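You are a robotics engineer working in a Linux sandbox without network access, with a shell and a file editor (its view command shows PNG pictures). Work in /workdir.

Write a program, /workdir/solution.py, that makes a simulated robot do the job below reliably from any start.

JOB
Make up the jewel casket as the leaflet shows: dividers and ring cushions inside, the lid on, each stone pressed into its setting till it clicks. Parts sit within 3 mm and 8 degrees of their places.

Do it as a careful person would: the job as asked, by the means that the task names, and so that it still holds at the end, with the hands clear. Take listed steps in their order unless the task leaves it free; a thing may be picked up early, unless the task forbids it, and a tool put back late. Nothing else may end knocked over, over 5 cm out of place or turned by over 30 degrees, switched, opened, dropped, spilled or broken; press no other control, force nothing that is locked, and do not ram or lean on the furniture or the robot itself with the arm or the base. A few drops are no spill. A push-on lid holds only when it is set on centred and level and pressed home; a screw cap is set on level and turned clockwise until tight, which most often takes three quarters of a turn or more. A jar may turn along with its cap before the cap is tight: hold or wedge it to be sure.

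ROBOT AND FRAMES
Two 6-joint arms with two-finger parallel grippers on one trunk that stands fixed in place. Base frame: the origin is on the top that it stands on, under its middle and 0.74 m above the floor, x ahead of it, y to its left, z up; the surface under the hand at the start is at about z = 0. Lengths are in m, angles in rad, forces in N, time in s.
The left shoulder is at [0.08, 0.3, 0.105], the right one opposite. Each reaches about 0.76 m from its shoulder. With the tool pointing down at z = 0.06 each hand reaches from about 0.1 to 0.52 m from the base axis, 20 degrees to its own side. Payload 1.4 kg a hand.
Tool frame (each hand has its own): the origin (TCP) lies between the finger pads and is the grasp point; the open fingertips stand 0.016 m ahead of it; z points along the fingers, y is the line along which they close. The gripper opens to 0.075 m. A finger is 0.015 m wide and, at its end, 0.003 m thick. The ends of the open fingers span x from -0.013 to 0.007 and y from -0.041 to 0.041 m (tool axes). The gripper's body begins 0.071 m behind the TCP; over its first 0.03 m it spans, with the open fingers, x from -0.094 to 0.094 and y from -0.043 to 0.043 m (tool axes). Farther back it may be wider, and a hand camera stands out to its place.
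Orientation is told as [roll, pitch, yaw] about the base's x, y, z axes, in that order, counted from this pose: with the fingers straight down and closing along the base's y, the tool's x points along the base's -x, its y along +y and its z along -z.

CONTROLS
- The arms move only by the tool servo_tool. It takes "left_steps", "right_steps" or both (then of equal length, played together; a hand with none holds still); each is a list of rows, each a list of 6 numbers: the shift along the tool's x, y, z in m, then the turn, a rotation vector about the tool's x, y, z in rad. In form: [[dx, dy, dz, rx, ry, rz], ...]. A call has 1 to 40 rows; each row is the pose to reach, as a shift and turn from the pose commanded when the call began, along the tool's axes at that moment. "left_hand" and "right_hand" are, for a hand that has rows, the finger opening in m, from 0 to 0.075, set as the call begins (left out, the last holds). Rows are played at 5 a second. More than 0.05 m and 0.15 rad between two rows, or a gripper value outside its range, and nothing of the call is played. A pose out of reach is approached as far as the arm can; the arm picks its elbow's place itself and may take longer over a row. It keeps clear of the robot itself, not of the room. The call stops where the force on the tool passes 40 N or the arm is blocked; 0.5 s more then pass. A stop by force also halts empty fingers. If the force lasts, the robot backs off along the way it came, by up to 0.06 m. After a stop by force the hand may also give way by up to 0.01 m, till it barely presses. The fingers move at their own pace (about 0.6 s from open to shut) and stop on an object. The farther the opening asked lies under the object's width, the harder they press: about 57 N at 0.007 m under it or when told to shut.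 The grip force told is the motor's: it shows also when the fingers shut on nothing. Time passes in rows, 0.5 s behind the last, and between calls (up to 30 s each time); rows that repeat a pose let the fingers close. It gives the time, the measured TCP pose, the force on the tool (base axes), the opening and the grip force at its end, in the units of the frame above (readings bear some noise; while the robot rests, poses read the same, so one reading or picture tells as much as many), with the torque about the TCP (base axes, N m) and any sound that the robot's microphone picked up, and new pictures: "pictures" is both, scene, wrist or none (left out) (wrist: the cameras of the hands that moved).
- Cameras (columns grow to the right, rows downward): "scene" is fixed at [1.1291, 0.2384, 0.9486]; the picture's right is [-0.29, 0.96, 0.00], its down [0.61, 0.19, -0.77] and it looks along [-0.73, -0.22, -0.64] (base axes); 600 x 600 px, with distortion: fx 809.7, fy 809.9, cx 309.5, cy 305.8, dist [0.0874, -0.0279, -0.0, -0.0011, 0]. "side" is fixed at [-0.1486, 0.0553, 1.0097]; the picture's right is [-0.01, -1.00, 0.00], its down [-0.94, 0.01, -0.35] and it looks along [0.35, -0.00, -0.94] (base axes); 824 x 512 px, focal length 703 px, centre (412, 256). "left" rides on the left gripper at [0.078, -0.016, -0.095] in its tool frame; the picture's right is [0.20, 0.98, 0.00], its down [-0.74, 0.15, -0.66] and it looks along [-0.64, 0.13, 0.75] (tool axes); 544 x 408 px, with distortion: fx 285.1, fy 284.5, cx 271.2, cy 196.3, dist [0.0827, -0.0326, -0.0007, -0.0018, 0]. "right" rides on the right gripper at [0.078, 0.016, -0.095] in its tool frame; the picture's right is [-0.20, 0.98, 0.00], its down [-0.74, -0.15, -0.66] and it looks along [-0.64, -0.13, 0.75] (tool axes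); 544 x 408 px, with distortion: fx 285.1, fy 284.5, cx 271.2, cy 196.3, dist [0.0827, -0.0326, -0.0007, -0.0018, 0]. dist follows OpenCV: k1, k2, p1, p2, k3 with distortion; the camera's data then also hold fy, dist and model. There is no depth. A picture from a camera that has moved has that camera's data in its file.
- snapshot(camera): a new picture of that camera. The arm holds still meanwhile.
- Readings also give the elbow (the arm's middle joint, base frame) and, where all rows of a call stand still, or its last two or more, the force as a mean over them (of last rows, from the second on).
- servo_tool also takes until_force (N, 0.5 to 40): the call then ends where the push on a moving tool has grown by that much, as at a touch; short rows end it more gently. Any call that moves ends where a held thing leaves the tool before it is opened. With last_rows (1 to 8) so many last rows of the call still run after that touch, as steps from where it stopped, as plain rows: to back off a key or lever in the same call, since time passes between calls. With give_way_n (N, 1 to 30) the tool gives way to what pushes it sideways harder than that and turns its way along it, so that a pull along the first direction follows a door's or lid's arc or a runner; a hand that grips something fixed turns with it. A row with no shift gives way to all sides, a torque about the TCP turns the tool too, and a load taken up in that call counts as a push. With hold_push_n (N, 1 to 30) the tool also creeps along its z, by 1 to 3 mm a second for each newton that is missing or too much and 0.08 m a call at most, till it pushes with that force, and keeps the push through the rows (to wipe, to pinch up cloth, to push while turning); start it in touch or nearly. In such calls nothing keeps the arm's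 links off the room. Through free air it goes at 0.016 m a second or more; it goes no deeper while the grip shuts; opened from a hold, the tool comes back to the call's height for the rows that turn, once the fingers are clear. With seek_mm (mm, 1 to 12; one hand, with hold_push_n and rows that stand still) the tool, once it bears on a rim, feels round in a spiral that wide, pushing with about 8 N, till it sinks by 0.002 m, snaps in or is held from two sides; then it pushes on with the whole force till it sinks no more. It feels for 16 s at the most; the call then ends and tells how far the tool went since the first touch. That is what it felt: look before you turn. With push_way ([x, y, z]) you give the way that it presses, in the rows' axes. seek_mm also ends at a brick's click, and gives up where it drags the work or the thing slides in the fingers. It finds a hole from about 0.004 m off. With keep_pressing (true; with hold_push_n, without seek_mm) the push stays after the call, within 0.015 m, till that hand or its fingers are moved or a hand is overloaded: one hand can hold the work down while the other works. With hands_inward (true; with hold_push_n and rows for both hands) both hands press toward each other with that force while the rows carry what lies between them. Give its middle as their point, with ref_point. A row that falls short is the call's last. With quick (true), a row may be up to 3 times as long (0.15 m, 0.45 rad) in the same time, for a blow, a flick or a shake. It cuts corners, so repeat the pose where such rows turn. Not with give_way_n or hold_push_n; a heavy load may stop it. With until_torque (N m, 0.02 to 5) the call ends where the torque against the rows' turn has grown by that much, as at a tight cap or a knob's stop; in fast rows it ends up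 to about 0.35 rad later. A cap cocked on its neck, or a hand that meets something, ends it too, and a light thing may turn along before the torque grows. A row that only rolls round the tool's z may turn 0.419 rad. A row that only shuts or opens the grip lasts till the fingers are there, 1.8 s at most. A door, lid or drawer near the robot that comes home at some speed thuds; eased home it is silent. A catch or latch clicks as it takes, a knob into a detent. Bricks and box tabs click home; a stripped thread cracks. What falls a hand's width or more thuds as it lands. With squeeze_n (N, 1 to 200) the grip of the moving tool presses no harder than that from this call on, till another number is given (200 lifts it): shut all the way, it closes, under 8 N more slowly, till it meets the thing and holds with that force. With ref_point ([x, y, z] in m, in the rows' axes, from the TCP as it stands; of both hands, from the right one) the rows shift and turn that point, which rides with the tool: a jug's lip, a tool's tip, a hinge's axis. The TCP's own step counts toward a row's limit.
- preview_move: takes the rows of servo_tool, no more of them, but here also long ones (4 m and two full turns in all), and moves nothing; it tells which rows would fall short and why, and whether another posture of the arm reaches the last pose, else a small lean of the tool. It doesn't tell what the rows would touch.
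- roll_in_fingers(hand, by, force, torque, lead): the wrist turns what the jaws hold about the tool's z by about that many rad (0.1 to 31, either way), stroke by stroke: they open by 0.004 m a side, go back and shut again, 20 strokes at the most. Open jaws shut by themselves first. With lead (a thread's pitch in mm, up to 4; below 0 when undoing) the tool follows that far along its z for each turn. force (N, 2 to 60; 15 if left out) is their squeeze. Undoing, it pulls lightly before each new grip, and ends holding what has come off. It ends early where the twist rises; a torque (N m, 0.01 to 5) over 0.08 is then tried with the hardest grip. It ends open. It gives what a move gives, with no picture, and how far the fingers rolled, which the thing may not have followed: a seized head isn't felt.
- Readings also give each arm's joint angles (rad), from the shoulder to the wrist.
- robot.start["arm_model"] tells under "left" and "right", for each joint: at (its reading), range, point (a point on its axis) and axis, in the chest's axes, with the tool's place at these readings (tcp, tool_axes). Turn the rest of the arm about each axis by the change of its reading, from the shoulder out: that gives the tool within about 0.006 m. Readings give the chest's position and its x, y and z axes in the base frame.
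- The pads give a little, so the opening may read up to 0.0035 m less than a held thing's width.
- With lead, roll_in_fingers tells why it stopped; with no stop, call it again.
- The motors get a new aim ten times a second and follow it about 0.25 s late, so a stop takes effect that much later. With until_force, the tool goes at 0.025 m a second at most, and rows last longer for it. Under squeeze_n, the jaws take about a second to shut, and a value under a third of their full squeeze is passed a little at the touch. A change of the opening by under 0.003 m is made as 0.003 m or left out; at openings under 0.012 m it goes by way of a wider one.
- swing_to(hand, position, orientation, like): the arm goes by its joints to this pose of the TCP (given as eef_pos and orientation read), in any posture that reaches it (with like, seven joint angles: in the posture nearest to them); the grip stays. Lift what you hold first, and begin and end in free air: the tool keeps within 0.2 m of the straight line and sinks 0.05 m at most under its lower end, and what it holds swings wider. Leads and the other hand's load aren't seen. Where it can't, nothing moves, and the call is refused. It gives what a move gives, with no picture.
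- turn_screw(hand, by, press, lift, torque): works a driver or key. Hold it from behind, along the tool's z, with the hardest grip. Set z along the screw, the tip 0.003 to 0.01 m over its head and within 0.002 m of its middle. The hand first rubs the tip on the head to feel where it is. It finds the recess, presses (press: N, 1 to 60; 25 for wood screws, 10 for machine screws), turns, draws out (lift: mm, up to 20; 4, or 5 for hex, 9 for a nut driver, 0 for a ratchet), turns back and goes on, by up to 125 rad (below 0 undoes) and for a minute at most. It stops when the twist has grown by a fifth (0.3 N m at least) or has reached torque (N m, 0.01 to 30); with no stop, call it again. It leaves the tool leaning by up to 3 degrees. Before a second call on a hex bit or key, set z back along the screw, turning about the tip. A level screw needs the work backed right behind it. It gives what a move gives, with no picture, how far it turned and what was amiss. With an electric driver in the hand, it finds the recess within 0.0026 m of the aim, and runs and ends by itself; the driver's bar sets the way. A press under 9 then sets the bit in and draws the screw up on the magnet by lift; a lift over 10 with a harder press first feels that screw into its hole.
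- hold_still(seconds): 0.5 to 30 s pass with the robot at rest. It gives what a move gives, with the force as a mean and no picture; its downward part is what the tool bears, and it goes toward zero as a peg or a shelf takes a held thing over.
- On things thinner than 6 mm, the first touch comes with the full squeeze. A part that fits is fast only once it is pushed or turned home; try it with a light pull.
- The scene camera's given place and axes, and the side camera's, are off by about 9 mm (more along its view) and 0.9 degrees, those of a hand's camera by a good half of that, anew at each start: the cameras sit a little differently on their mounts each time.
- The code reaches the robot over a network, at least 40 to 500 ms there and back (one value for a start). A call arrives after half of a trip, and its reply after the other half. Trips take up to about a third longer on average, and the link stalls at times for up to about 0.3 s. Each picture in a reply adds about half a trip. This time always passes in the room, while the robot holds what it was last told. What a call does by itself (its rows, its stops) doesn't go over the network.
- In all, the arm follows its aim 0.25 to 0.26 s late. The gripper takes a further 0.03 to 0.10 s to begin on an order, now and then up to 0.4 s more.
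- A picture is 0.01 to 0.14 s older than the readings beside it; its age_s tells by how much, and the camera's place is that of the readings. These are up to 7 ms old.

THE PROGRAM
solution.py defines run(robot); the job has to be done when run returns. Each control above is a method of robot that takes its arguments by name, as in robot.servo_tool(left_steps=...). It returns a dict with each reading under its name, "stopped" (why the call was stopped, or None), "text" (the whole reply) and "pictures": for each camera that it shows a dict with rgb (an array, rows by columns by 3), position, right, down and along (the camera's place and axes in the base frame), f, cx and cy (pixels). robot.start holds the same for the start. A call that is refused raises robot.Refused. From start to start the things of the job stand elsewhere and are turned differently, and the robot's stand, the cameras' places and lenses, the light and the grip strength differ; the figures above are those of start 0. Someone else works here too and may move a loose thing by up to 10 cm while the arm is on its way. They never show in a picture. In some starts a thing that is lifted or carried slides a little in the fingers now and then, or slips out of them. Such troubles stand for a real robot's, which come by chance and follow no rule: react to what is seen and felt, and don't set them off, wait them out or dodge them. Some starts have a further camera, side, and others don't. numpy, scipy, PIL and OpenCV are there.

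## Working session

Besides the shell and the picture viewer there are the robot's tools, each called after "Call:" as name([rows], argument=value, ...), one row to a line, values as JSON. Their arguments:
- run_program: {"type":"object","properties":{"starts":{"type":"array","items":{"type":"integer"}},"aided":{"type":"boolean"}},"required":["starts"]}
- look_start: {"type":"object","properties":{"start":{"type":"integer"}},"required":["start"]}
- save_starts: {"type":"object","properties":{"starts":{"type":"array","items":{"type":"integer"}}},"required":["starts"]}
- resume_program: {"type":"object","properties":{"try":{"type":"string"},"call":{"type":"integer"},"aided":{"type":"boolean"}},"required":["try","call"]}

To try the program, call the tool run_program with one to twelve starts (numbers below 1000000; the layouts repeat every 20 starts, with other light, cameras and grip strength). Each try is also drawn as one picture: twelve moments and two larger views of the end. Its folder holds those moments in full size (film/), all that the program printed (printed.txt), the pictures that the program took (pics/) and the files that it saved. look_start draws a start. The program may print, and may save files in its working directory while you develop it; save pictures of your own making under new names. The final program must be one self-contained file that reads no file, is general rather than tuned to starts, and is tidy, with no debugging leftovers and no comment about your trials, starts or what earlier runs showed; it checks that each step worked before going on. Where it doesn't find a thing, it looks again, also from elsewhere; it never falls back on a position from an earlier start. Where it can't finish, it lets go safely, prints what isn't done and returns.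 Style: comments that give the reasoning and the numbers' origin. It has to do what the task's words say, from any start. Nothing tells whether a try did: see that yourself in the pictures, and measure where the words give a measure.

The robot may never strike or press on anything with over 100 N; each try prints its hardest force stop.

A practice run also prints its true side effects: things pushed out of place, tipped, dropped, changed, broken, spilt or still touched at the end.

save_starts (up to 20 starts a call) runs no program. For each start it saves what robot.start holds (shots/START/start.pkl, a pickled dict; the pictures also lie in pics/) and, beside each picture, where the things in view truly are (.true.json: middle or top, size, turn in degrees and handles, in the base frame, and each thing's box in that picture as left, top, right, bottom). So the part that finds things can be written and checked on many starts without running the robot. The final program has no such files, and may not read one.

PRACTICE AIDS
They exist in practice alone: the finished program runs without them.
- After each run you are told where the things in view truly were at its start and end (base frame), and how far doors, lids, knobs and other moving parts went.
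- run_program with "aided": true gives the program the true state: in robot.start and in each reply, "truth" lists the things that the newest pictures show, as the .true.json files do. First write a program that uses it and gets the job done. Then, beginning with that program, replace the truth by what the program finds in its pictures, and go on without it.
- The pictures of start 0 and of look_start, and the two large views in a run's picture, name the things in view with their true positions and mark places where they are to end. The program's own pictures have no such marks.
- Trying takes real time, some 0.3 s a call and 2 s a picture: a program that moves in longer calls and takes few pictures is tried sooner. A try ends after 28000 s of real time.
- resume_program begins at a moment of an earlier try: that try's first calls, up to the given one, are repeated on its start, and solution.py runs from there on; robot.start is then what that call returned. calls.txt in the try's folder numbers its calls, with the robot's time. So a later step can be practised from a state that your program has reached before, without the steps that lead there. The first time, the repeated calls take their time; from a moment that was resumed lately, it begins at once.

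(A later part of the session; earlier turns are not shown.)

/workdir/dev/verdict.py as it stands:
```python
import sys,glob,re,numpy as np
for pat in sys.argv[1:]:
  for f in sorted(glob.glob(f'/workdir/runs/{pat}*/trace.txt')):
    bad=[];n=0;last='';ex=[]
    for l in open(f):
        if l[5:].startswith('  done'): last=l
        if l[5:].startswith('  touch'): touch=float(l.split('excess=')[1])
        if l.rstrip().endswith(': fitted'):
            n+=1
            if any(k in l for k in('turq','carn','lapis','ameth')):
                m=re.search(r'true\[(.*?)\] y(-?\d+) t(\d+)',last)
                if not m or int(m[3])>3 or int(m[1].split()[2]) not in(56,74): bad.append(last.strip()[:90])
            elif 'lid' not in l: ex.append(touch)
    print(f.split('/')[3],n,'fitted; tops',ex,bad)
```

```bash
cd /workdir; cat src/50_parts.py
```

```text
# ---------------------------------------------------------------- the parts of the kit
# A part's own frame has its origin in the middle of its foot, and x along its length.

BEZEL_TOP, KNOB_TOP = 11.8, 29.8  # mm over the lid's foot
SETTING_DEPTH = 2.8  # mm from the top of a bezel down to the foot of its stone

# The tool's pose in the part's frame, the width between the pads, whether the part has to be set
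# down and taken anew before it can go in, and how much worse it is than the ideal grip.
Grip = collections.namedtuple('Grip', 'pose width rough fault')


def grip(point, depth, width, azimuth=0, lean=0, roll=0, rough=False, fault=0.0):
    """A grip whose fingertips reach some depth past a point (mm and degrees). Leaning turns the
    hand about the line along which it closes, so the pads still lie flat; rolling does not."""
    turned = (pose(np.multiply(point, MM), UP * azimuth * DEG) @ pose(turn=(0, lean * DEG, 0))
              @ pose(turn=(roll * DEG, 0, 0)))
    return Grip(turned @ tool_pose(UP * (FINGERTIP - depth * MM)), width * MM, rough or roll != 0,
                fault + abs(lean) / 60 + abs(roll) / 30 + 0.3 * rough)


def stone_grips(corners, turns):
    """Upright, the tips end 5.7 mm over the stone's foot: on its girdle, yet above the setting.
    From the side or from below they only have to get past its middle. Only a grip across the
    flats is exact; the others serve to get a stone out of a tight place or on to its foot."""
    grips = []
    for azimuth in range(0, 360 // turns, 15):
        width = round(np.ptp(apply(flat(0, 0, 0, -azimuth * DEG), corners)[:, 1]) / MM)
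        square = azimuth % 90 == 0
        grips += [grip((0, 0, 7), 3.5, 14, azimuth, roll=roll) for roll in (-90, 90)]  # foot to top
        for lean in range(-180, 180, 6 if square else 18):
            above = abs(lean) < 45
            rolls = (6, 12) if above else (12, 22) if lean % 18 == 0 else ()  # more would slide off the dome
            grips += [grip((0, 0, 7), depth, width, azimuth, lean, roll, azimuth != 0,
                           0.1 * (not above and depth < 2) + 0.3 * (not square))
                      for depth in ([max(1.3 - abs(lean) / 10, 0.4)] if above else [1.3, 3.5])
                      for roll in [0] + [side * roll for roll in rolls for side in (-1, 1) if square]]
    return grips


def cushion_grips():
    """End to end, by the upper half: the fingers then stay above the dividers."""
    return [grip((0, 0, 11), 0, across, azimuth, lean, roll, azimuth == 0)
            for azimuth, across in ((90, 39), (0, 36)) for lean in range(-180, 180, 6)
            for roll in (0, -10, 10, -20, 20, -30, 30)]


def divider_grips(ideal):
    """Deep, so that the divider does not pivot, and beside its middle, where the other one
    crosses. The ideal place is given along the tool's x, which points toward the camera."""
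    return [grip((x, 0, 22), 14, 3, lean=lean, fault=abs(x - ideal) / 60)
            for x in (-22, -12, 12, 22) for lean in range(-24, 25, 6)]


def knob_grips():
    return [grip((0, 0, 22), 4.5, 21, azimuth, lean)
            for azimuth in range(0, 180, 15) for lean in range(-18, 19, 6)]


class Kind:
    """A kind of part. Its seats are (x, y, z, yaw) in mm and degrees, in the frame of the casket or
    of the lid. It looks the same after 1 / turns of a full turn. The last stretch of its way in,
    the lead, has to be straight down. Tilted by one of the rests, it can lie on a level top."""

    def __init__(self, name, corners, seats, turns, grips, lead, rests=(0,), marks=None,
                 squeeze=200):
        self.name, self.corners, self.grips = name, corners, grips
        self.marks, self.squeeze = marks, squeeze
        self.seats = [flat(x * MM, y * MM, z * MM, yaw * DEG) for x, y, z, yaw in seats]
        self.turns = flat(0, 0, 0, np.arange(turns) * 2 * np.pi / turns)
        self.lead, self.rests = lead * MM, np.array(rests) * DEG
        self.size = corners.max(0)  # half length, half width and height
        self.middle = UP * self.size[2] / 2
        self.radius = np.median(length(corners - self.middle))
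        self.round = turns > 4

    def outline(self, margin):
        """Its half sizes from above with a margin, in mm, as a box takes them."""
        a, b = self.size[:2] / MM + margin
        return a, None if self.round else b


def divider(name, half, seats, ideal):
    corners = block(-half, half, -1.5, 1.5, 0, 22)
    return Kind(name, corners, seats, 2, divider_grips(ideal), 33, marks=[Solid(corners, 'divider')])


def stone(name, corners, settings, turns, top=BEZEL_TOP):
    """It can lie on its foot, its girdle, the slope of its dome and its very top."""
    return Kind(name, corners, [(x, y, top - SETTING_DEPTH, 0) for x, y in settings], turns,
                stone_grips(corners, turns), 6, (0, 90, 135, 180))


def bezel(shape, middle, top=BEZEL_TOP):
    return Solid(stack((shape + middle, top - 3.3), (shape + middle, top)), 'gold')


CORNER_SETTINGS = list(itertools.product((-50, 50), (-29, 29)))
OVAL_SETTINGS, SQUARE_SETTINGS = [(0, -30), (0, 30)], [(-36, 0), (36, 0)]
BEZELS = ([bezel(oval(8.6, 8.6), middle) for middle in CORNER_SETTINGS]
          + [bezel(oval(12.56, 8.6), middle) for middle in OVAL_SETTINGS]
          + [bezel(cut_square(8.63, 2.4), middle) for middle in SQUARE_SETTINGS]
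          + [bezel(oval(9.5, 9.5), (0, 0), KNOB_TOP)])

LONG_DIVIDER = divider('long divider', 63.5, [(0, 0, 16, 90)], -12)
SHORT_DIVIDER = divider('short divider', 41.5, [(0, -22, 16, 0), (0, 22, 16, 0)], 12)
CUSHION = Kind('cushion', rounded_block(19.2, 17.55, 19.6, 4.1),
               [(-20.2, 0, 16, 90), (20.2, 0, 16, 90)], 2, cushion_grips(), 22, (0, 90, 180),
               squeeze=20)  # narrows the foam by 4 mm, which eases it between the dividers
LID = Kind('lid', np.vstack([block(-68, 68, -46.65, 46.65, 0, 8.5), BEZELS[-1].corners]),
           [(0, 0, 40, 90)], 2, knob_grips(), 10, marks=BEZELS)
TURQUOISE = stone('turquoise', cabochon(6.85, 6.85), CORNER_SETTINGS, 48)
CARNELIAN = stone('carnelian', cabochon(11, 6.9), OVAL_SETTINGS, 2)
LAPIS = stone('lapis', stack((cut_square(7.08, 1.85), 0), (cut_square(7.08, 1.85), 8.8),
                             (cut_square(3.1, 0.8), 14)), SQUARE_SETTINGS, 4)
AMETHYST = stone('amethyst', cabochon(7.95, 7.95), [(0, 0)], 48, top=KNOB_TOP)
DIVIDERS = [LONG_DIVIDER, SHORT_DIVIDER]
STONES = [TURQUOISE, CARNELIAN, LAPIS, AMETHYST]
KIT = DIVIDERS + [CUSHION, LID] + STONES  # in the leaflet's order


def turned_spread(frame, shift, turn):
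    """A covariance given along the tool's axes, for the axes of a pose in the tool frame."""
    turning = np.kron(np.eye(2), frame[:3, :3])
    return turning.T @ spread(shift, turn) @ turning


class Part:
    """One part, and where it is believed to be."""

    def __init__(self, kind, place, whole=True):
        self.kind, self.place = kind, place
        self.whole = whole  # whether all of it was in view when it was spotted
        self.hold = None  # its pose in the tool frame, while a hand has it
        self.seat = None  # its number among the kind's seats, once it is fitted
        self.misses = 0  # the views in a row that should have shown it and did not
        self.seen_from = np.inf  # the distance of the view that placed it
        self.sure = True  # which way up it lies
        self.perched = False  # whether it was left on a setting that it did not go into
        self.doubts = 0.0  # whether it is real: 1 for each time that it could not be taken

    @property
    def middle(self):
        return apply(self.place, self.kind.middle)

    @property
    def corners(self):
        return apply(self.place, self.kind.corners)

    def obstacles(self, doubt=2):
        """Loose parts count as 2 mm larger, since some have only been seen from afar."""
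        margin = doubt if self.seat is None else 0.5
        outline = self.kind.outline(margin)
        if self.kind is LID:
            return [box(self.place, *outline, 0, BEZEL_TOP), box(self.place, 11, None, 0, KNOB_TOP)]
        return [box(self.place, *outline, 0, self.kind.size[2] / MM + margin)]

    def share_in_sight(self, view, obstacles):
        """How much of it a view has to show, if it is still there."""
        points = self.middle + (self.corners - self.middle)[::1 + len(self.kind.corners) // 20] * 0.8
        shown = view.shows(view.project(points), 8) & (length(points - view.eye) < 0.3)
        for obstacle in obstacles:
            if shown.any() and obstacle.top > self.middle[2]:
                shown &= ~obstacle.hides(points, view.eye)
        return shown.mean()


class Panel(Part):
    """The lid or a divider: flat parts, which are found by the edges of their marks."""

    def _fit(self, views, guess, covariance, reaches):
        fit = Fit(views, self.kind.marks, guess, covariance, reaches, slack=0.4 * MM)
        fit.place = pose(fit.shifts[-1]) @ fit.place  # as the last view has it
        return fit

    def _upright_fit(self, views, height, reaches):
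        return self._fit(views, level(self.place, height),
                         spread((4 * MM, 4 * MM, 0.3 * MM), np.array([0.2, 0.2, 4]) * DEG), reaches)

    def locate(self, views, floors, neighbours=(), reaches=(8, 5, 3, 2, 2)):
        """Fits its pose to some views, as standing on a floor unless they clearly say otherwise.
        Gives whether it was found."""
        height = min((floor.top for floor in floors), key=lambda top: abs(top - self.place[2, 3]))
        fit = self._upright_fit(views, height, reaches)
        if fit.quality < 0.55:
            free = self._fit(views, self.place, spread(4 * MM, 5 * DEG), reaches)
            fit = free if free.quality > fit.quality + 0.15 else fit
        if len(views) > 1: note('    locate', None, None, kind=self.kind.name, tilt=round(tilt_of(fit.place) / DEG, 1), n=fit.count, share=round(fit.share, 2), q=round(fit.quality, 2))  #D
        if fit.count > 25 and fit.share > 0.45:
            self.place = fit.place
            return True
        return False

    def follow(self, view, floors):
        """Whether a view shows it. Only views about as near as the best so far move it."""
        distance, before = length(self.middle - view.eye), self.place
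        if distance > 0.33 or not self.locate([view], floors):
            return False
        if distance > 1.2 * self.seen_from:
            self.place = before
        self.seen_from = min(self.seen_from, distance)
        return True

    def confirm(self, view, floors):
        """Whether what was spotted in a view is truly such a part."""
        self.seen_from = length(self.middle - view.eye)
        return self.locate([view], floors, reaches=(14, 10, 7, 5, 3, 2, 2))

    def in_hand(self, view, tool):
        """Its pose in the tool frame as a view shows it, or None. The pads fix all but the
        slide and the pivot between them; the lid's round knob can also spin and tip."""
        turn = (3, 5, 3) if self.kind is LID else (0.3, 3, 0.15)
        covariance = turned_spread(self.hold, np.array([2, 0.3, 2]) * MM, np.array(turn) * DEG)
        fit = self._fit([view], tool @ self.hold, covariance, (12, 8, 5, 3, 2, 2))
        note('    in hand', None, None, n=fit.count, share=round(fit.share, 2), q=round(fit.quality, 2))  #D
        return inverse(tool) @ fit.place if fit.count > 20 and fit.share > 0.4 else None


class Lump(Part):
    """A stone or a cushion, found by its colour. It may lie any way up."""

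    def blob_in(self, view):
        size = self.kind.radius / length(self.middle - view.eye)
        blobs = [blob for blob in find_blobs(view, self.kind.name)
                 if blob.miss(self.middle) < self.kind.size[0] + 5 * MM
                 and (blob.vivid or 0.7 < blob.radius / size < 1.3)]
        return min(blobs, key=lambda blob: blob.miss(self.middle), default=None)

    def follow(self, view, floors):
        """Whether a view shows it. Only steep views about as near as the best so far move it."""
        blob, distance = self.blob_in(view), length(self.middle - view.eye)
        if (blob and blob.ray[2] < -0.7 and distance < 1.2 * self.seen_from
                and blob.before(floors, self.middle).whole > 0.8
                and blob.radius * distance < 1.35 * self.kind.radius):  # else two have merged
            self.place = pose(blob.at_height(self.middle[2]) - self.middle) @ self.place
            self.seen_from = min(self.seen_from, distance)
        return blob is not None

    confirm = follow

    def _guesses(self, middles, tilts):
        """Poses with these middles and tilts, tipped every way over each of its sides."""
        spins = [0] if self.kind.round else range(0, 360 // len(self.kind.turns), 90)
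        return [pose(middle, UP * azimuth * DEG) @ pose(turn=(0, tilt, 0))
                @ pose(-self.kind.middle, UP * spin * DEG)
                for middle in middles for tilt in tilts for spin in spins
                for azimuth in (range(0, 360, 45) if 0 < tilt < np.pi else [0, 30, 60])]

    def _unlikeliness(self, places, floors, neighbours):
        """What poses cost beyond their fit. Any pose but the upright one is charged 12, about what
        it gains on the outlines by having more freedom. A pose is charged 45 more if it would fall:
        it has to lie at rest on the floor under its middle, or else lean on something."""
        kind = self.kind
        skin = apply(places, np.vstack([kind.corners * (scale, scale, 1) for scale in (1, 0.5, 0)]))
        lowest, tilts = skin[..., 2].min(1), tilt_of(places)
        below = apply(places, kind.middle) * (1, 1, 0) + np.outer(lowest, UP)
        borne = np.any([(np.abs(floor.top - lowest) < 2 * MM) & (floor.distance(below) < 2 * MM)
                        for floor in floors], 0)
        steady = np.abs(tilts[:, None] - kind.rests).min(1) < 5 * DEG
        gaps = np.min([np.where(thing.top > lowest + 3 * MM, thing.distance(skin).min(1), np.inf)
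                       for thing in floors + neighbours
                       if thing.distance(self.middle) < 3 * kind.radius or thing is floors[0]], 0)
        possible = (borne & steady | (gaps < 2.5 * MM) & (tilts > 5 * DEG)) & (gaps > -4 * MM)
        if self.perched:  # it may stand cocked in the bezel, which then hides the edge of its foot
            possible = steady | (tilts < 35 * DEG)
        return 12 * (tilts > DEG) + 45 * ~possible + 20 * (kind is CUSHION) * (tilts > 60 * DEG)

    def _bare_foot(self, place, blob):
        """Whether the foot, in this pose, faces the eye and is evenly shaded there, as a flat face
        is. An outline hardly tells the top from the foot."""
        if unit(place[:3, 3] - blob.eye) @ place[:3, 2] < 0.35:
            return False
        rings = np.vstack([oval(*self.kind.size[:2] * scale, 12) for scale in (0.2, 0.45, 0.7)])
        shades = blob.view.sample(blob.view.project(apply(place, np.c_[rings, np.zeros(36)]))[None])
        return shades.sum(2).std() < 0.08 * shades.sum(2).mean()

    def locate(self, views, floors, neighbours):
        """Fits its pose to some close views, starting from every way it might lie. Gives whether
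        it was found; it is sure if no pose with another side up fits nearly as well."""
        kind, blobs = self.kind, [self.blob_in(view) for view in views]
        if blobs[-1] is None:
            return False
        middle = crossing([blob for blob in blobs if blob], self.middle)
        blobs = [blob.before(floors + neighbours, middle) for blob in blobs if blob]
        if blobs[-1].whole < 0.25:
            return False
        blobs = [blob for blob in blobs if blob.whole >= 0.25]
        heights = np.unique([floor.top for floor in floors if floor.distance(middle) < 4 * kind.radius]
                            + [0])
        middles = [middle] if len(blobs) > 1 else [blobs[0].at_height(height + kind.middle[2])
                                                   for height in heights]
        fits = [fit_blobs(kind.corners, blobs, self._guesses(middles, tilts), spread(5 * MM, turn), heights)
                for tilts, turn in ((kind.rests, (0.002, 0.002, 0.5)), (np.array([30, 140]) * DEG, 0.4))]
        places, costs = (np.concatenate(column) for column in zip(*fits))
        costs += self._unlikeliness(places, floors, neighbours)
        costs -= [15 * sum(self._bare_foot(place, blob) for blob in blobs) for place in places]
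        place = places[costs.argmin()]
        rival = costs[places[:, :3, 2] @ place[:3, 2] < np.cos(25 * DEG)].min()
        note('    locate', None, None, kind=self.kind.name, planes=[len(b.normals) for b in blobs], cost=round(costs.min()), margin=round(rival - costs.min()), tilt=round(tilt_of(place) / DEG))  #D
        if costs.min() > 3 * sum(len(blob.normals) for blob in blobs) + 20:
            return False
        if kind.round and tilt_of(place) > 5 * DEG:  # lets its y, where the pads go, lie level
            place = place @ flat(0, 0, 0, np.arctan2(place[2, 1], place[2, 0]))
        self.place, self.sure = place, rival > costs.min() + 15
        return True


# ---------------------------------------------------------------- spotting parts in a view

def spot_lumps(view, kind, floors):
    """A part for each plump patch that has the kind's colour, and its size if it rests on a floor."""
    for blob in find_blobs(view, kind.name):
        if not blob.vivid or blob.whole < 0.6 or blob.fill < 0.75 or blob.ray[2] > -0.3:
            continue
        found = []
        for floor in floors:
            middle = blob.at_height(floor.top + kind.middle[2])
            radius = blob.radius * length(middle - view.eye)
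            if (floor.distance(middle - kind.middle) < kind.size[1]
                    and all(other.distance(middle) > 0 and not other.hides(middle, view.eye)
                            for other in floors)):
                found.append((abs(np.log(radius / kind.radius)), middle))
        error, middle = min(found, key=lambda entry: entry[0], default=(np.inf, None))
        if error < 0.3 and length(middle - view.eye) < 0.4:
            view.spot = blob, error  #D
            yield Lump(kind, pose(middle - kind.middle))


def spot_dividers(view):
    """A part for each long, narrow piece of wood on the mat."""
    step = 1.5 * MM
    colours, valid, points = view.plan(MAT_TOP + 11 * MM, (0, 0), MAT_HALF + 0.02, step)
    behind = view.eye + (points - view.eye) * (view.eye[2] - MAT_TOP) / (view.eye[2] - points[..., 2:])
    wood = (valid & (redness(colours) > 0.15) & (blueness(colours) < -0.15)
            & (np.abs(behind[..., :2]) < MAT_HALF - 3 * MM).all(-1)
            & ~FRAME_BOX.hides(behind, view.eye, 3 * MM) & ~CASKET_BOX.hides(behind, view.eye, 3 * MM))
    count, labels = cv2.connectedComponents(wood.astype(np.uint8))
    cut_off = labels[cv2.dilate((~valid).astype(np.uint8), np.ones((3, 3))) > 0]
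    for label in np.flatnonzero(np.bincount(labels.ravel())[1:] > 80) + 1:
        cells = points[labels == label]
        axis = np.linalg.eigh(np.cov(cells.T))[1][:, -1]
        along, across = (cells - cells.mean(0)) @ axis, (cells - cells.mean(0)) @ np.cross(UP, axis)
        # Seen aslant, a divider's height adds to its length.
        ray = cells.mean(0) - view.eye
        half = (np.ptp(along) - abs(ray @ axis / ray[2]) * 18 * MM) / 2
        middle = cells.mean(0) + axis * (along.max() + along.min()) / 2
        for kind in DIVIDERS:
            least = 12 * MM if label in cut_off else kind.size[0] - 8 * MM
            if least < half < kind.size[0] + 8 * MM and across.std() < min(15 * MM, along.std() / 2):
                yield Panel(kind, flat(*middle[:2], MAT_TOP, np.arctan2(axis[1], axis[0])),
                            label not in cut_off)


def spot_lid(view):
    """A part for the place where gold lies most like the lid's bezels."""
    step = 2.5 * MM
    colours, valid, points = view.plan(MAT_TOP + 7 * MM, view.eye, (0.3, 0.3), step)
    gold = np.clip((-blueness(colours) - 0.2 - np.abs(redness(colours) - 0.1)) / 0.2, 0, 1)

    def pattern(yaw):
        x, y = turned_grid(0.085, step, yaw)
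        rings = np.any([np.hypot(x / MM - u, y / MM - v) < 9
                        for u, v in CORNER_SETTINGS + OVAL_SETTINGS + SQUARE_SETTINGS], 0)
        plate = (np.abs(x) < 62 * MM) & (np.abs(y) < 41 * MM) & (np.hypot(x, y) > 20 * MM) & ~rings
        return (rings / rings.sum() - plate / plate.sum()).astype(np.float32)

    score, cell, yaw = best_pattern_match(gold, valid, pattern, np.arange(0, 180, 5) * DEG)
    if score > 0.15:
        yield Panel(LID, flat(*points[cell][:2], MAT_TOP - 4 * MM, yaw))
```

```bash
cd /workdir; cat src/60_bench.py
```

```text
# ---------------------------------------------------------------- the bench

TABLE_CELLS = np.array(list(itertools.product(np.arange(-0.28, 0.29, 0.02),
                                              np.arange(-0.54, 0.55, 0.02), [MAT_TOP])))


class Bench:
    """What is known of the bench and the things on it, and the looking that keeps it known."""

    def __init__(self, robot):
        self.arms = [Arm(robot, 'right'), Arm(robot, 'left')]
        self.casket = np.eye(4)  # it has about 1 mm of play in its frame
        self.lid = None  # the part, once it is on the casket
        self.leaflet = None
        self.parts = []
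        self.glimpses = []  # what looked like a part, but was too far off or not wholly in view
        self.clips = []

    def loose(self, kind):
        return [part for part in self.parts if part.kind is kind and part.seat is None]

    def free_seats(self, kind):
        taken = [part.seat for part in self.parts if part.kind is kind]
        return [seat for seat in range(len(kind.seats)) if seat not in taken]

    def seat_pose(self, kind, seat):
        return (self.lid.place if kind in STONES else self.casket) @ kind.seats[seat]

    def missing(self, kind):
        return sum(part.doubts < 1 for part in self.loose(kind)) < len(self.free_seats(kind))

    # ------------------------------------------------------------ what is in the way

    def furniture(self):
        """The tall things. Until the leaflet is located, it counts as wide and near."""
        things = [box(self.arms[0].calibration.base, radius, None, 0, top)  # the robot's mast
                  for radius, top in ((50, 45), (40, 95), (22, 1000))]
        for arm in self.arms:
            things += [box(pose(arm.foot), 40, None, 0, 60), box(pose(arm.foot), 55, None, 60, 160)]
        place, half = (flat(0.135, 0), 300) if self.leaflet is None else (self.leaflet, 215)
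        easel = place @ pose(turn=(0, LEAFLET_LEAN, 0)) @ pose((0.1, 0, 0))
        workbench = flat(0, 0.78)  # stands on the table, 0.27 m beyond the end of the mat
        return things + [box(easel, 102, half, -100, LEAFLET_LENGTH / MM),
                         box(workbench, 600, 200, 0, 165)]

    def floors(self):
        """The level tops that a part may rest on. A stone that misses its setting stays perched
        on the bezel, which is 1.7 mm wider all round."""
        inside = [box(self.casket, 42, 64, 12, 16)]
        if self.lid:
            inside = [box(self.lid.place, 68, 46.65, -28, 8.5)] + [
                box(self.seat_pose(kind, seat), *kind.outline(1.7), -9, SETTING_DEPTH)
                for kind in STONES for seat in self.free_seats(kind)]
        return [TABLE_BOX, MAT_BOX] + inside + FRAME_BARS

    def walls(self):
        return four_walls(self.casket, 47, 69, 5, 46)

    def land(self, part):
        """Takes a dropped part to stand on what is below it; the search for it begins there."""
        tops = [thing.top for thing in self.floors() + self.walls()
                if thing.distance(np.r_[part.middle[:2], thing.top]) < part.kind.size[1]]
        part.place = level(part.place, max(tops, default=0))

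    def obstacles(self, but=None):
        """All that stands still, but for one part."""
        parts = [part for part in self.parts if part is not but and part.hold is None]
        return (self.furniture() + self.floors() + self.walls() + self.clips
                + [obstacle for part in parts for obstacle in part.obstacles()])

    # ------------------------------------------------------------ moving the arms about

    def park(self, arm):
        """Brings an arm out to its own side, clear of the other one and of the workbench."""
        outward = 1 if arm.side == 'left' else -1
        aside = np.clip(0.5 - abs(arm.foot[1]), 0, 0.1) if arm.placed else 0.05
        place = tool_pose(arm.foot + (FREE_RADIUS, outward * aside, 0.16), outward * aside * 6)
        if length(arm.tool[:3, 3] - place[:3, 3]) > 0.03:
            arm.swing(arm.posture(place), self.furniture() if self.leaflet is not None else [])

    def make_way(self, arm):
        for other in self.arms:
            if other is not arm:
                self.park(other)

    def go(self, arm, target, **options):
        self.make_way(arm)
        arm.travel(target, self.furniture(), **options)

    # ------------------------------------------------------------ looking

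    def look(self, arm):
        """Takes a picture and learns all that it can tell."""
        view = arm.picture()
        clear = view
        if arm.load is not None:
            arm.load.place = arm.tool @ arm.load.hold
            clear = view.without([arm.load.corners], 8)
        self._track(arm, clear)
        view.camera = clear.camera
        if arm.load is not None:
            arm.load.place = arm.tool @ arm.load.hold
        self._follow_casket(clear)
        self._follow_parts(clear)
        return view

    def alone(self, part, view):
        """The view without the parts whose patches of colour might merge with a part's own."""
        alike = [part.kind] + [AMETHYST] * (part.kind is LAPIS)
        return view.without([other.corners for other in self.parts
                             if other.kind in alike and other is not part], 2)

    def locate(self, part, views):
        neighbours = self.walls() + self.clips + [
            obstacle for other in self.parts if other is not part for obstacle in other.obstacles(0)]
        return part.locate([self.alone(part, view) for view in views], self.floors(), neighbours)

    def _track(self, arm, view):
        """Corrects the arm's calibration by the outlines of the mat and the frame. Two thirds of
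        them usually match; if fewer do, the calibration may be worse than it believes."""
        untouched = all(part.seat is None and part.hold is None for part in self.parts)
        marks = [MAT, FRAME] + ([OPENING] + RIBS if untouched else [])
        ahead = carry_twist(pose(-apply(arm.tool, (0, 0, 0.05))))[:3]

        def fit_within(doubt):
            pixels = np.sqrt(np.linalg.eigvalsh(ahead @ doubt @ ahead.T).max()) * view.focal[0] / 0.2
            reaches = [reach for reach in (20, 14, 10) if reach < 5 * pixels] + [6, 4, 3, 2, 2]
            return Fit([view], marks, np.eye(4), doubt, reaches, hidden_on_bench)

        fit = fit_within(arm.calibration.doubt(arm.angles))
        if fit.share < 0.6:
            wider = fit_within(arm.calibration.doubt(arm.angles) * 30)
            note('    wider', None, None, share=round(fit.share, 2), wider=round(wider.share, 2))  #D
            if wider.share > fit.share + 0.2:
                fit = wider
                arm.calibration.covariance *= 30
        before = arm.tool  #D
        if fit.count > 30 and fit.share > 0.3:
            arm.calibration.correct(arm.angles, fit)
            view.camera = arm.tool @ arm.mount
        note('    track', arm, before, n=fit.count, share=round(fit.share, 2))  #D

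    def _follow_casket(self, view):
        """Fits the casket, or the lid on it, to this very view. What is left of the calibration's
        error then shifts hand and target alike."""
        covariance = spread((MM, MM, 0.4 * MM), np.array([0.15, 0.15, 0.6]) * DEG)
        fitted = [part for part in self.parts if part.seat is not None]
        if length(view.eye) > 0.3:
            return
        if self.lid:
            stones = [part.corners for part in fitted if part.kind in STONES]
            guess = level(self.lid.place, LID.seats[0][2, 3])
            fit = Fit([view.without(stones, 2)], BEZELS, guess, covariance, (5, 3, 2, 2))
        else:
            fit = Fit([view], [OPENING] + RIBS, level(self.casket, 0), covariance, (5, 3, 2, 2),
                      hidden_on_bench)
        note('    casket', None, None, lid=bool(self.lid), n=fit.count, share=round(fit.share, 2), at=to_twist(fit.place) * np.r_[[1e3] * 3, [1 / DEG] * 3])  #D
        if fit.count < 40 or fit.share < 0.35:
            return
        if self.lid:
            self.lid.place = fit.place
        else:
            self.casket = fit.place
        for part in fitted:
            if part is not self.lid and (part.kind in STONES) == bool(self.lid):
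                part.place = self.seat_pose(part.kind, part.seat)

    def _follow_parts(self, view):
        """Keeps the list of loose parts true, since someone may move them."""
        floors, screens = self.floors(), self.walls() + self.furniture()
        for part in [part for part in self.parts if part.seat is None and part.hold is None]:
            if part.follow(view, floors) or part.follow(self.alone(part, view), floors):
                part.misses = 0
            elif part.share_in_sight(view, self.obstacles(part)) > 0.8:
                part.misses += 2 if length(part.middle - view.eye) < 0.22 else 1
                if part.misses >= 2:
                    note('    lost', None, None, kind=part.kind.name, at=part.middle * 1e3)  #D
                    self.parts.remove(part)
        spotted = [part for kind in [CUSHION] + STONES if self.free_seats(kind)
                   for part in spot_lumps(view, kind, floors)]
        if any(self.missing(kind) for kind in DIVIDERS):
            spotted += spot_dividers(view)
        if self.missing(LID):
            spotted += spot_lid(view)
        for part in spotted:
            if self._known(part, view) or any(screen.hides(part.middle, view.eye, 3 * MM)
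                                              for screen in screens):
                continue
            if part.whole and part.confirm(view, floors):
                note('    new', None, None, kind=part.kind.name, at=part.middle * 1e3)  #D
                self._add(part)
            elif self._unexplained(part):
                note('    glimpse', None, None, kind=part.kind.name, at=part.middle * 1e3)  #D
                self.glimpses.append(part)

    def _unexplained(self, glimpse):
        return self.missing(glimpse.kind) and all(
            obstacle.distance(glimpse.middle) > 12 * MM
            for part in self.parts for obstacle in part.obstacles())

    def _known(self, part, view):
        """Whether what was spotted is a known part, or a mere reflection or shadow on one."""
        ray = unit(part.middle - view.eye)
        for other in self.parts:
            beside = length(np.cross(other.middle - view.eye, ray))
            if other.kind is part.kind and beside < min(other.kind.radius, 0.02) + 5 * MM:
                return True
            if (isinstance(part, Lump) and other.kind is not LID
                    and other.obstacles()[0].hides(part.middle, view.eye)):
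                return True
        return False

    def _add(self, part):
        part.doubts = 0.0 if self.missing(part.kind) else 0.9  # one too many, unless one was moved
        self.parts.append(part)
        if part.kind in DIVIDERS:  # it stands in two clips, which stay behind
            self.clips += [box(part.place @ flat(end * (part.kind.size[0] - 10 * MM), 0), 7, 8.5, 0, 8)
                           for end in (-1, 1)]

    # ------------------------------------------------------------ searching

    def _place(self, arm, view):
        """If a view shows the whole casket, the arm works in the bench frame from then on.
        Gives whether it does, and else where a part of the casket was glimpsed."""
        place, share = spot_casket(view, (0.3, 0))
        fit = Fit([view], [OPENING, FRAME], place, spread(0.01, 0.08), (14, 10, 7, 5, 3),
                  hidden_on_bench)
        if share > 0.6 and fit.share > 0.5:
            middle = apply(fit.place, UP * 0.03)
            arm.calibration.base = inverse(flat(*middle[:2], 0, yaw_of(fit.place)))
            arm.placed = True
            view.camera = arm.tool @ arm.mount
            self._track(arm, view)
            arm.balance_colours(view)
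        return arm.placed, [place[:3, 3]] if share > 0.15 else []

    def _find_casket(self, arm):
        """Looks for the casket, at first in the base frame."""
        # Both arms have to reach it, so it stands near the middle line, about 0.3 m ahead.
        guesses = ([apply(inverse(other.calibration.base), (0, 0, 0))
                    for other in self.arms if other.placed]
                   + [np.array([0.29, y, 0]) for y in (-0.07, 0.08, -0.22, 0.22)])
        for _ in range(9):
            angles = arm.aim_at(guesses.pop(0), 0.17) if guesses else None
            if angles is None:
                continue
            arm.swing(angles, [], gap=WIDE_OPEN)
            view = arm.picture()
            placed, hints = self._place(arm, view)
            if placed:
                return view
            guesses = hints + guesses
        raise Trouble(f'the {arm.side} camera did not find the casket')

    def _chances(self, view, points=TABLE_CELLS, size=15 * MM):
        """For each point, the chance that a view finds a part of this half length there. It has to
        show it whole. Up to 0.27 m away, nine in ten are recognised; at 0.37 m, hardly any."""
        around = points + np.c_[oval(size, size, 6), np.zeros(6)][:, None]
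        shown = view.shows(view.project(around), 10).all(0)
        for screen in [CASKET_BOX] + self.furniture():
            shown[shown] = ~screen.hides(points[shown], view.eye, 8 * MM)
        return shown * np.clip(9 * (0.37 - length(points - view.eye)), 0, 0.9)

    def _stands(self):
        """Postures all over the bench to look from, each with its arm and the view it would give."""
        furniture = self.furniture()
        for arm in self.arms:
            blank, hand = arm.blank_view(), arm.hand()
            for x, y, roll in itertools.product((-0.2, -0.13, -0.06, 0.02, 0.1),
                                                np.arange(-0.4, 0.41, 0.1), (-1.3, 0, 1.3)):
                aim = np.array([x, y, 0])
                angles = arm.aim_at(aim, 0.16, roll) if 0.13 < length(aim - arm.foot) < 0.46 else None
                if angles is not None and clearance(arm.calibration.tool(angles), hand, furniture) > 0.02:
                    view = copy.copy(blank)
                    view.camera = arm.calibration.tool(angles) @ arm.mount
                    yield arm, angles, view

    def _roam(self, weights):
        """Moves one hand at a time to where it shows a glimpsed part, or else the most of what is
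        still unseen, and yields its arm. The weights tell how much each cell of the table matters."""
        stands, arm = list(self._stands()), None
        chances = [self._chances(view) for _, _, view in stands]
        weights = weights * np.all([thing.distance(TABLE_CELLS) > 0 for thing in self.furniture()], 0)
        while stands:
            gains = np.array(chances) @ weights / weights.sum()
            self.glimpses = [part for part in self.glimpses if self._unexplained(part)]
            if self.glimpses:
                part = self.glimpses.pop()
                gains += [self._chances(view, part.middle[None], part.kind.size[0])[0] * 5
                          for _, _, view in stands]
            best = np.argmax(gains * [1.5 if other is arm else 1 for other, _, _ in stands])
            arm, angles, _ = stands.pop(best)
            weights = weights * (1 - chances.pop(best))
            self.make_way(arm)
            arm.swing(angles, self.furniture(), gap=WIDE_OPEN)
            yield arm

    def survey(self):
        """Locates the casket, the leaflet and, as far as possible, every part."""
        views = []
        for arm in self.arms:
            views.append(self._find_casket(arm))
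            self.park(arm)
        stops = self._roam(0.05 + (np.abs(TABLE_CELLS[:, :2]) < (0.2, 0.4)).all(1))
        for arm in itertools.islice(stops, 8):
            views.append(arm.picture())
            self._track(arm, views[-1])
        self.leaflet = spot_leaflet(views)
        for view in views:
            self._follow_parts(view)
        for _ in range(14):
            if any(self.missing(kind) for kind in KIT):
                self.look(next(stops))

    def search(self, kind, near):
        """Looks for a part that is not where it was, from there outward. With others of its kind
        at hand, the search is only to learn whether it lies in their way, and ends sooner."""
        stops = self._roam(1 / (0.1 + length(TABLE_CELLS - near)) ** 3)
        for _ in range(5 if self.loose(kind) else 24):
            if self.missing(kind):
                self.look(next(stops))
        if not self.loose(kind):
            raise Trouble(f'no {kind.name} is to be seen')
```

Call:
run_program(starts=[221], aided=true)

```text
start 221: the program ran to its end; ended at 1770 s after 1120 calls; force stops 0; side effects: none; picture: runs/042_start221/film.png
truly, at the start (base frame, m): long divider middle [0.23, 0.102, 0.023], turned -90.0 degrees; short divider middle [0.325, 0.037, 0.023], turned 0.0 degrees; short divider middle [0.325, 0.092, 0.023], turned 0.0 degrees; ring cushion middle [0.248, 0.209, 0.022], turned 103.0 degrees; ring cushion middle [0.299, 0.134, 0.022], turned -121.0 degrees; casket lid middle [0.377, -0.273, 0.027], turned -90.0 degrees; round turquoise stone middle [0.247, -0.084, 0.019], turned -97.0 degrees; round turquoise stone middle [0.24, -0.032, 0.019], turned 163.0 degrees; round turquoise stone middle [0.246,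 -0.38, 0.019], turned -165.0 degrees; round turquoise stone middle [0.295, -0.283, 0.019], turned 122.0 degrees; oval carnelian stone middle [0.163, -0.336, 0.007], turned -80.0 degrees; oval carnelian stone middle [0.209, -0.396, 0.019], turned -52.0 degrees; square lapis stone middle [0.298, -0.193, 0.019], turned -177.0 degrees; square lapis stone middle [0.404, -0.365, 0.019], turned 179.0 degrees; round amethyst stone middle [0.299, -0.237, 0.019], turned 136.0 degrees; casket leaflet middle [0.572, -0.146, 0.133], turned -93.0 degrees
truly, at the end (base frame, m): long divider middle [0.23, 0.102, 0.023], turned -90.0 degrees; short divider middle [0.325, 0.037, 0.023], turned 0.0 degrees; short divider middle [0.325, 0.092, 0.023], turned 0.0 degrees; ring cushion middle [0.248, 0.209, 0.022], turned 103.0 degrees; ring cushion middle [0.299, 0.134, 0.022], turned -121.0 degrees; casket lid middle [0.315, -0.098, 0.055], turned -90.0 degrees; round turquoise stone middle [0.344, -0.148, 0.056], turned 160.0 degrees; round turquoise stone middle [0.344, -0.048, 0.056], turned 15.0 degrees; round turquoise stone middle [0.286, -0.048, 0.056], turned -22.0 degrees; round turquoise stone middle [0.286, -0.148, 0.056], turned 45.0 degrees; oval carnelian stone middle [0.285, -0.098, 0.056], turned 90.0 degrees; oval carnelian stone middle [0.345, -0.098, 0.056], turned -92.0 degrees; square lapis stone middle [0.315, -0.134, 0.056], turned -180.0 degrees; square lapis stone middle [0.315, -0.062, 0.056], turned 90.0 degrees; round amethyst stone middle [0.315, -0.098, 0.074], turned -45.0 degrees; casket body middle [0.315, -0.098, 0.029], turned -90.0 degrees
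120 drop turquoise [-10.0  79.0]
200 drop turquoise [24.0 82.0]
208 turquoise: it is no longer where it was
334 drop turquoise [ 28.0 -77.0]
420 drop turquoise [ 57.0 -21.0]
511 drop carnelian [-28.0 -81.0]
520 carnelian: it is no longer where it was
645 drop carnelian [ 55.0 -53.0]
774 drop lapis [25.0 81.0]
781 lapis: it is no longer where it was
910 drop lapis [-41.0 -77.0]
985 drop amethyst [-60.0 -40.0]
994 amethyst: it is no longer where it was
calls 1121 pics 144 cpu 249
```

```bash
cd /workdir; python3 dev/verdict.py 042 2>&1 | tail -20; cat src/10_shapes.py
```

```text
042_start221 10 fitted; tops [] []
"""Makes up the jewel casket in the leaflet's order, guided by the two hand cameras.

The arms' readings are some degrees and millimetres off, while the parts fit to about half a
millimetre. So every picture is matched against the outlines of the bench, which calibrates
the arm that took it, and every part is steered by where it is seen to be.

All places are in the bench frame: its origin lies on the table under the middle of the
casket's wooden frame, x runs across the mat toward the leaflet, y along the mat toward the
dividers, z up. Poses are 4 x 4 matrices; a twist is a shift followed by a rotation vector.
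"""
import collections
import contextlib
import copy
import itertools
import re

import cv2
import numpy as np
from scipy.spatial.transform import Rotation

MM = 0.001
DEG = np.pi / 180
UP = np.array([0.0, 0.0, 1.0])


# ---------------------------------------------------------------- poses

def pose(position=(0, 0, 0), turn=(0, 0, 0)):
    """The pose with this position and rotation vector. Like the functions that follow, it also
    takes whole arrays of them."""
    position, turn = np.broadcast_arrays(np.asarray(position, float), np.asarray(turn, float))
    matrix = np.zeros(turn.shape[:-1] + (4, 4))
    turns = Rotation.from_rotvec(turn.reshape(-1, 3).copy()).as_matrix()
    matrix[..., :3, :3] = turns.reshape(turn.shape + (3,))
    matrix[..., :3, 3], matrix[..., 3, 3] = position, 1
    return matrix


def from_twist(twist):
    return pose(twist[..., :3], twist[..., 3:])


def to_twist(matrix):
    shift = matrix[..., :3, 3]
    turn = Rotation.from_matrix(matrix[..., :3, :3].reshape(-1, 3, 3)).as_rotvec()
    return np.concatenate([shift, turn.reshape(shift.shape)], -1)


inverse = np.linalg.inv


def apply(matrix, points):
    shift = matrix[..., :3, 3] if np.ndim(points) == 1 else matrix[..., None, :3, 3]
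    return np.asarray(points, float) @ matrix[..., :3, :3].swapaxes(-1, -2) + shift


def flat(x, y, z=0.0, yaw=0.0):
    """A level pose."""
    return pose((x, y, z), np.multiply.outer(yaw, UP))


def raised(matrix, height):
    return pose(np.multiply.outer(height, UP)) @ matrix


def yaw_of(matrix):
    return np.arctan2(matrix[..., 1, 0] - matrix[..., 0, 1], matrix[..., 0, 0] + matrix[..., 1, 1])


def level(place, height):
    return flat(*place[:2, 3], height, yaw_of(place))


def tilt_of(matrix):
    return np.arccos(np.clip(matrix[..., 2, 2], -1, 1))


def angle_between(first, second):
    trace = (first[..., :3, :3] * second[..., :3, :3]).sum((-1, -2))
    return np.arccos(np.clip((trace - 1) / 2, -1, 1))


def length(vector):
    return np.linalg.norm(vector, axis=-1)


def unit(vector):
    return vector / (length(vector)[..., None] + 1e-12)


def distance_to_segment(points, start, end):
    way = end - start
    share = np.clip(((points - start) * way).sum(-1) / ((way * way).sum(-1) + 1e-12), 0, 1)
    return length(points - start - share[..., None] * way)


def spread(shift, turn):
    """The covariance of a twist from its standard deviations (numbers or triples)."""
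    return np.diag(np.r_[np.broadcast_to(shift, 3), np.broadcast_to(turn, 3)] ** 2)


def carry_twist(matrix):
    """The 6 x 6 map of a small twist about a pose's own axes to one about its parent's."""
    turn, (x, y, z) = matrix[:3, :3], matrix[:3, 3]
    lever = np.array([[0, -z, y], [z, 0, -x], [-y, x, 0]])
    return np.block([[turn, lever @ turn], [np.zeros((3, 3)), turn]])


# ---------------------------------------------------------------- shapes
# Things are described as convex solids, given by their corners. The sizes (written in mm)
# are those of the kit and of the gripper, measured by triangulation from the hand cameras.

def block(x0, x1, y0, y1, z0, z1):
    return np.array(list(itertools.product((x0, x1), (y0, y1), (z0, z1))), float) * MM


def oval(a, b, count=32):
    angle = np.arange(count) * 2 * np.pi / count
    return np.c_[a * np.cos(angle), b * np.sin(angle)]


def cut_square(half, cut):
    return np.array([[sx * (half - cut * k), sy * (half - cut * (1 - k))]
                     for sx in (-1, 1) for sy in (-1, 1) for k in (0, 1)])


def stack(*layers):
    """A solid through several outlines, each given with its height."""
    return np.vstack([np.c_[xy, np.full(len(xy), z)] for xy, z in layers]) * MM


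def cabochon(a, b):
    """A stone with a straight girdle under a low dome."""
    layers = (1, 0), (1, 9.6), (0.9, 10.9), (0.7, 12.2), (0.4, 13.3), (0.1, 14)
    return stack(*[(oval(a * scale, b * scale, 20), z) for scale, z in layers])


def rounded_block(a, b, height, radius):
    eighth = unit(np.array(list(itertools.product((0, 1, 2), repeat=3)))[1:])
    corner = np.array([a, b, height / 2]) - radius + eighth * radius
    return np.vstack([corner * signs + UP * height / 2
                      for signs in itertools.product((-1, 1), repeat=3)]) * MM


class Solid:
    """A convex solid, the colour cue that marks its outline, and how far off it can be seen."""

    def __init__(self, corners, cue, sight=0.35, fine=False):
        self.corners, self.cue, self.sight = corners, cue, sight
        self.fine = fine  # so thin that a wide search would take its neighbour for it


MAT_TOP = 12 * MM
MAT_HALF = np.array([124.5, 309.0]) * MM
MAT_COLOUR = np.array([72.0, 80.0, 74.0])
LEAFLET_HALF, LEAFLET_LENGTH, LEAFLET_LEAN = 0.21, 0.297, 26.5 * DEG  # an A3 sheet on an easel
RIM_TOP = 46 * MM
MAT = Solid(block(-124.8, 123.8, -309.3, 309.3, 11.99, 12), 'mat', sight=0.45)
FRAME = Solid(block(-58.2, 58.2, -80.3, 80.3, 12, 21.3), 'wood')
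OPENING = Solid(block(-43.5, 43.5, -65.6, 65.6, 45.19, 45.2), 'lining')
RIBS = [Solid(corners, 'rib', sight=0.22, fine=True)
        for wall in (-1, 1) for side in (-1, 1) for corners in (
            block(side * 2, side * 4.5, wall * 63.8, wall * 61, 16, 37.7),
            block(wall * 41.7, wall * 38.9, -22 + side * 2, -22 + side * 4.5, 16, 37.7),
            block(wall * 41.7, wall * 38.9, 22 + side * 2, 22 + side * 4.5, 16, 37.7))]

# The finger as three cross-sections along the tool's z. Each has the corners front inside,
# front outside, rear inside and rear outside, as (x, distance from the pad's face).
FINGER_SECTIONS = [
    (13.4, [(6.9, -0.1), (6.9, 2.9), (-4.5, -0.1), (-4.5, 0.9)]),
    (-6.6, [(7.0, 0.4), (5.3, 6.8), (-21.9, 0.15), (-21.9, 1.15)]),
    (-42.0, [(7.0, 2.8), (7.3, 18.7), (-55.7, 3.1), (-55.7, 4.1)]),
    (-66.0, [(8.0, 4.0), (8.0, 24.0), (-92.0, 4.0), (-92.0, 22.0)]),
]
FINGER_COLOUR = np.array([35.0, 32.0, 28.5])  # where the mat has the colour above
FINGERTIP = 14.5 * MM  # ahead of the TCP, found by touching the mat
HAND_BODY = np.array(  # the gripper's body, the heels of its fingers, and the wrist behind it
    list(itertools.product(np.linspace(-94, 12, 8), np.linspace(-43, 43, 7), (-71, -105)))
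    + list(itertools.product([-94], np.linspace(-43, 43, 7), [-58]))
    + list(itertools.product(np.linspace(-90, 0, 4), (-45, 0, 45), (-140, -180, -220)))) * MM
HAND_CAMERA = np.array(  # its housing and stalk, as counted from the lens
    list(itertools.product((0, 17, 35), (-18, 0, 18), (0, -19, -38)))
    + list(itertools.product((-25, -50), (-18, 18), (-15, -35)))) * MM
HAND_FACE = block(-94, 0, -60, 60, -72, -66)  # the part of the gripper's body that the camera sees


def finger_solids(gap):
    """Both fingers in the tool frame, each as three solids from the tip back."""
    rings = [np.array([(x, y, z) for x, y in ring]) * MM + (0, gap / 2, 0)
             for z, ring in FINGER_SECTIONS]
    return [Solid(np.vstack(pair) * (1, side, 1), 'finger')
            for pair in zip(rings, rings[1:]) for side in (-1, 1)]


def hand_points(gap):
    """Points all over the hand, closest together at the fingertips, for finding collisions."""
    rings = np.array([[(x, y, z) for x, y in ring] for z, ring in FINGER_SECTIONS]) * MM
    rings[0, :, 2] = FINGERTIP
    rings[:2, 3, 1] = 3 * MM  # to the touch, a finger is this thick right to its rear edge
    points = []
    for level in (0, 0.15, 0.3, 0.5, 0.75, 1, 1.2, 1.45, 1.7, 2, 2.5, 3):
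        k = min(int(level), 2)
        ring = rings[k] + (rings[k + 1] - rings[k]) * (level - k)
        points += [ring[:2] + (ring[2:] - ring[:2]) * share for share in np.linspace(0, 1, 5)]
    finger = np.vstack(points) + (0, gap / 2, 0)
    return np.vstack([finger, finger * (1, -1, 1), HAND_BODY])


class Obstacle:
    """An upright prism with half sizes (a, b) between two heights; round if b is None."""

    def __init__(self, place, a, b, bottom, top):
        self.into = inverse(place @ pose((0, 0, (bottom + top) / 2)))
        self.half, self.radius = ((0, 0), a) if b is None else ((a, b), 0)
        self.half_height = (top - bottom) / 2
        self.top = apply(place, (0, 0, top))[2]

    def distance(self, points):
        local = np.abs(apply(self.into, points))
        x, y = local[..., 0] - self.half[0], local[..., 1] - self.half[1]
        aside = corner_distance(x, y) - self.radius
        return corner_distance(aside, local[..., 2] - self.half_height)

    def hides(self, points, eye, margin=-0.2 * MM):
        """Which points lie behind it, taken as a box and grown by the margin."""
        half = np.r_[np.add(self.half, self.radius), self.half_height] + margin
        start = apply(self.into, points)
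        ray = apply(self.into, eye) - start + 1e-12
        low, high = (-half - start) / ray, (half - start) / ray
        enter, leave = np.minimum(low, high).max(-1), np.maximum(low, high).min(-1)
        return (leave > np.maximum(enter, 0)) & (enter < 1)


def box(place, a, b, bottom, top):
    """An obstacle with its sizes in mm."""
    return Obstacle(place, a * MM, b and b * MM, bottom * MM, top * MM)


def four_walls(place, a, b, thickness, top):
    """A hollow box that stands on the mat, with its outer half sizes in mm."""
    half = thickness / 2
    return [box(place @ flat(side * x * MM, side * y * MM), u, v, 12, top)
            for side in (-1, 1) for x, y, u, v in ((a - half, 0, half, b), (0, b - half, a, half))]


CASKET_BOX = box(np.eye(4), 47, 69, 12, 46)
FRAME_BOX = box(np.eye(4), 58.2, 80.3, 12, 21.3)
FRAME_BARS = four_walls(np.eye(4), 58.2, 80.3, 11.2, 21.3)
MAT_BOX = box(np.eye(4), 124.5, 309.3, 0, 12)
TABLE_BOX = box(np.eye(4), 330, 600, -50, 0)


def corner_distance(x, y):
    """The signed distance from the quarter plane where both x and y are negative."""
    return np.hypot(np.maximum(x, 0), np.maximum(y, 0)) + np.minimum(np.maximum(x, y), 0)


def clearance(places, points, obstacles, enough=0.03):
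    """For each pose, how near the points that it carries come to any obstacle."""
    places = np.reshape(places, (-1, 4, 4))
    room = np.full(len(places), enough)
    # Taken in small clusters, most points are ruled out by the distance of their middle.
    cells = np.unique(np.floor(points / 0.045), axis=0, return_inverse=True)[1].ravel()
    clusters = [points[cells == cell] for cell in range(cells.max() + 1)]
    middles = apply(places, [cluster.mean(0) for cluster in clusters])
    radii = np.array([length(cluster - cluster.mean(0)).max() for cluster in clusters])
    for obstacle in obstacles:
        near = obstacle.distance(middles) - radii < room[:, None]
        for k in np.flatnonzero(near.any(0)):
            close = near[:, k]
            distance = obstacle.distance(apply(places[close], clusters[k])).min(1)
            room[close] = np.minimum(room[close], distance)
    return room
```

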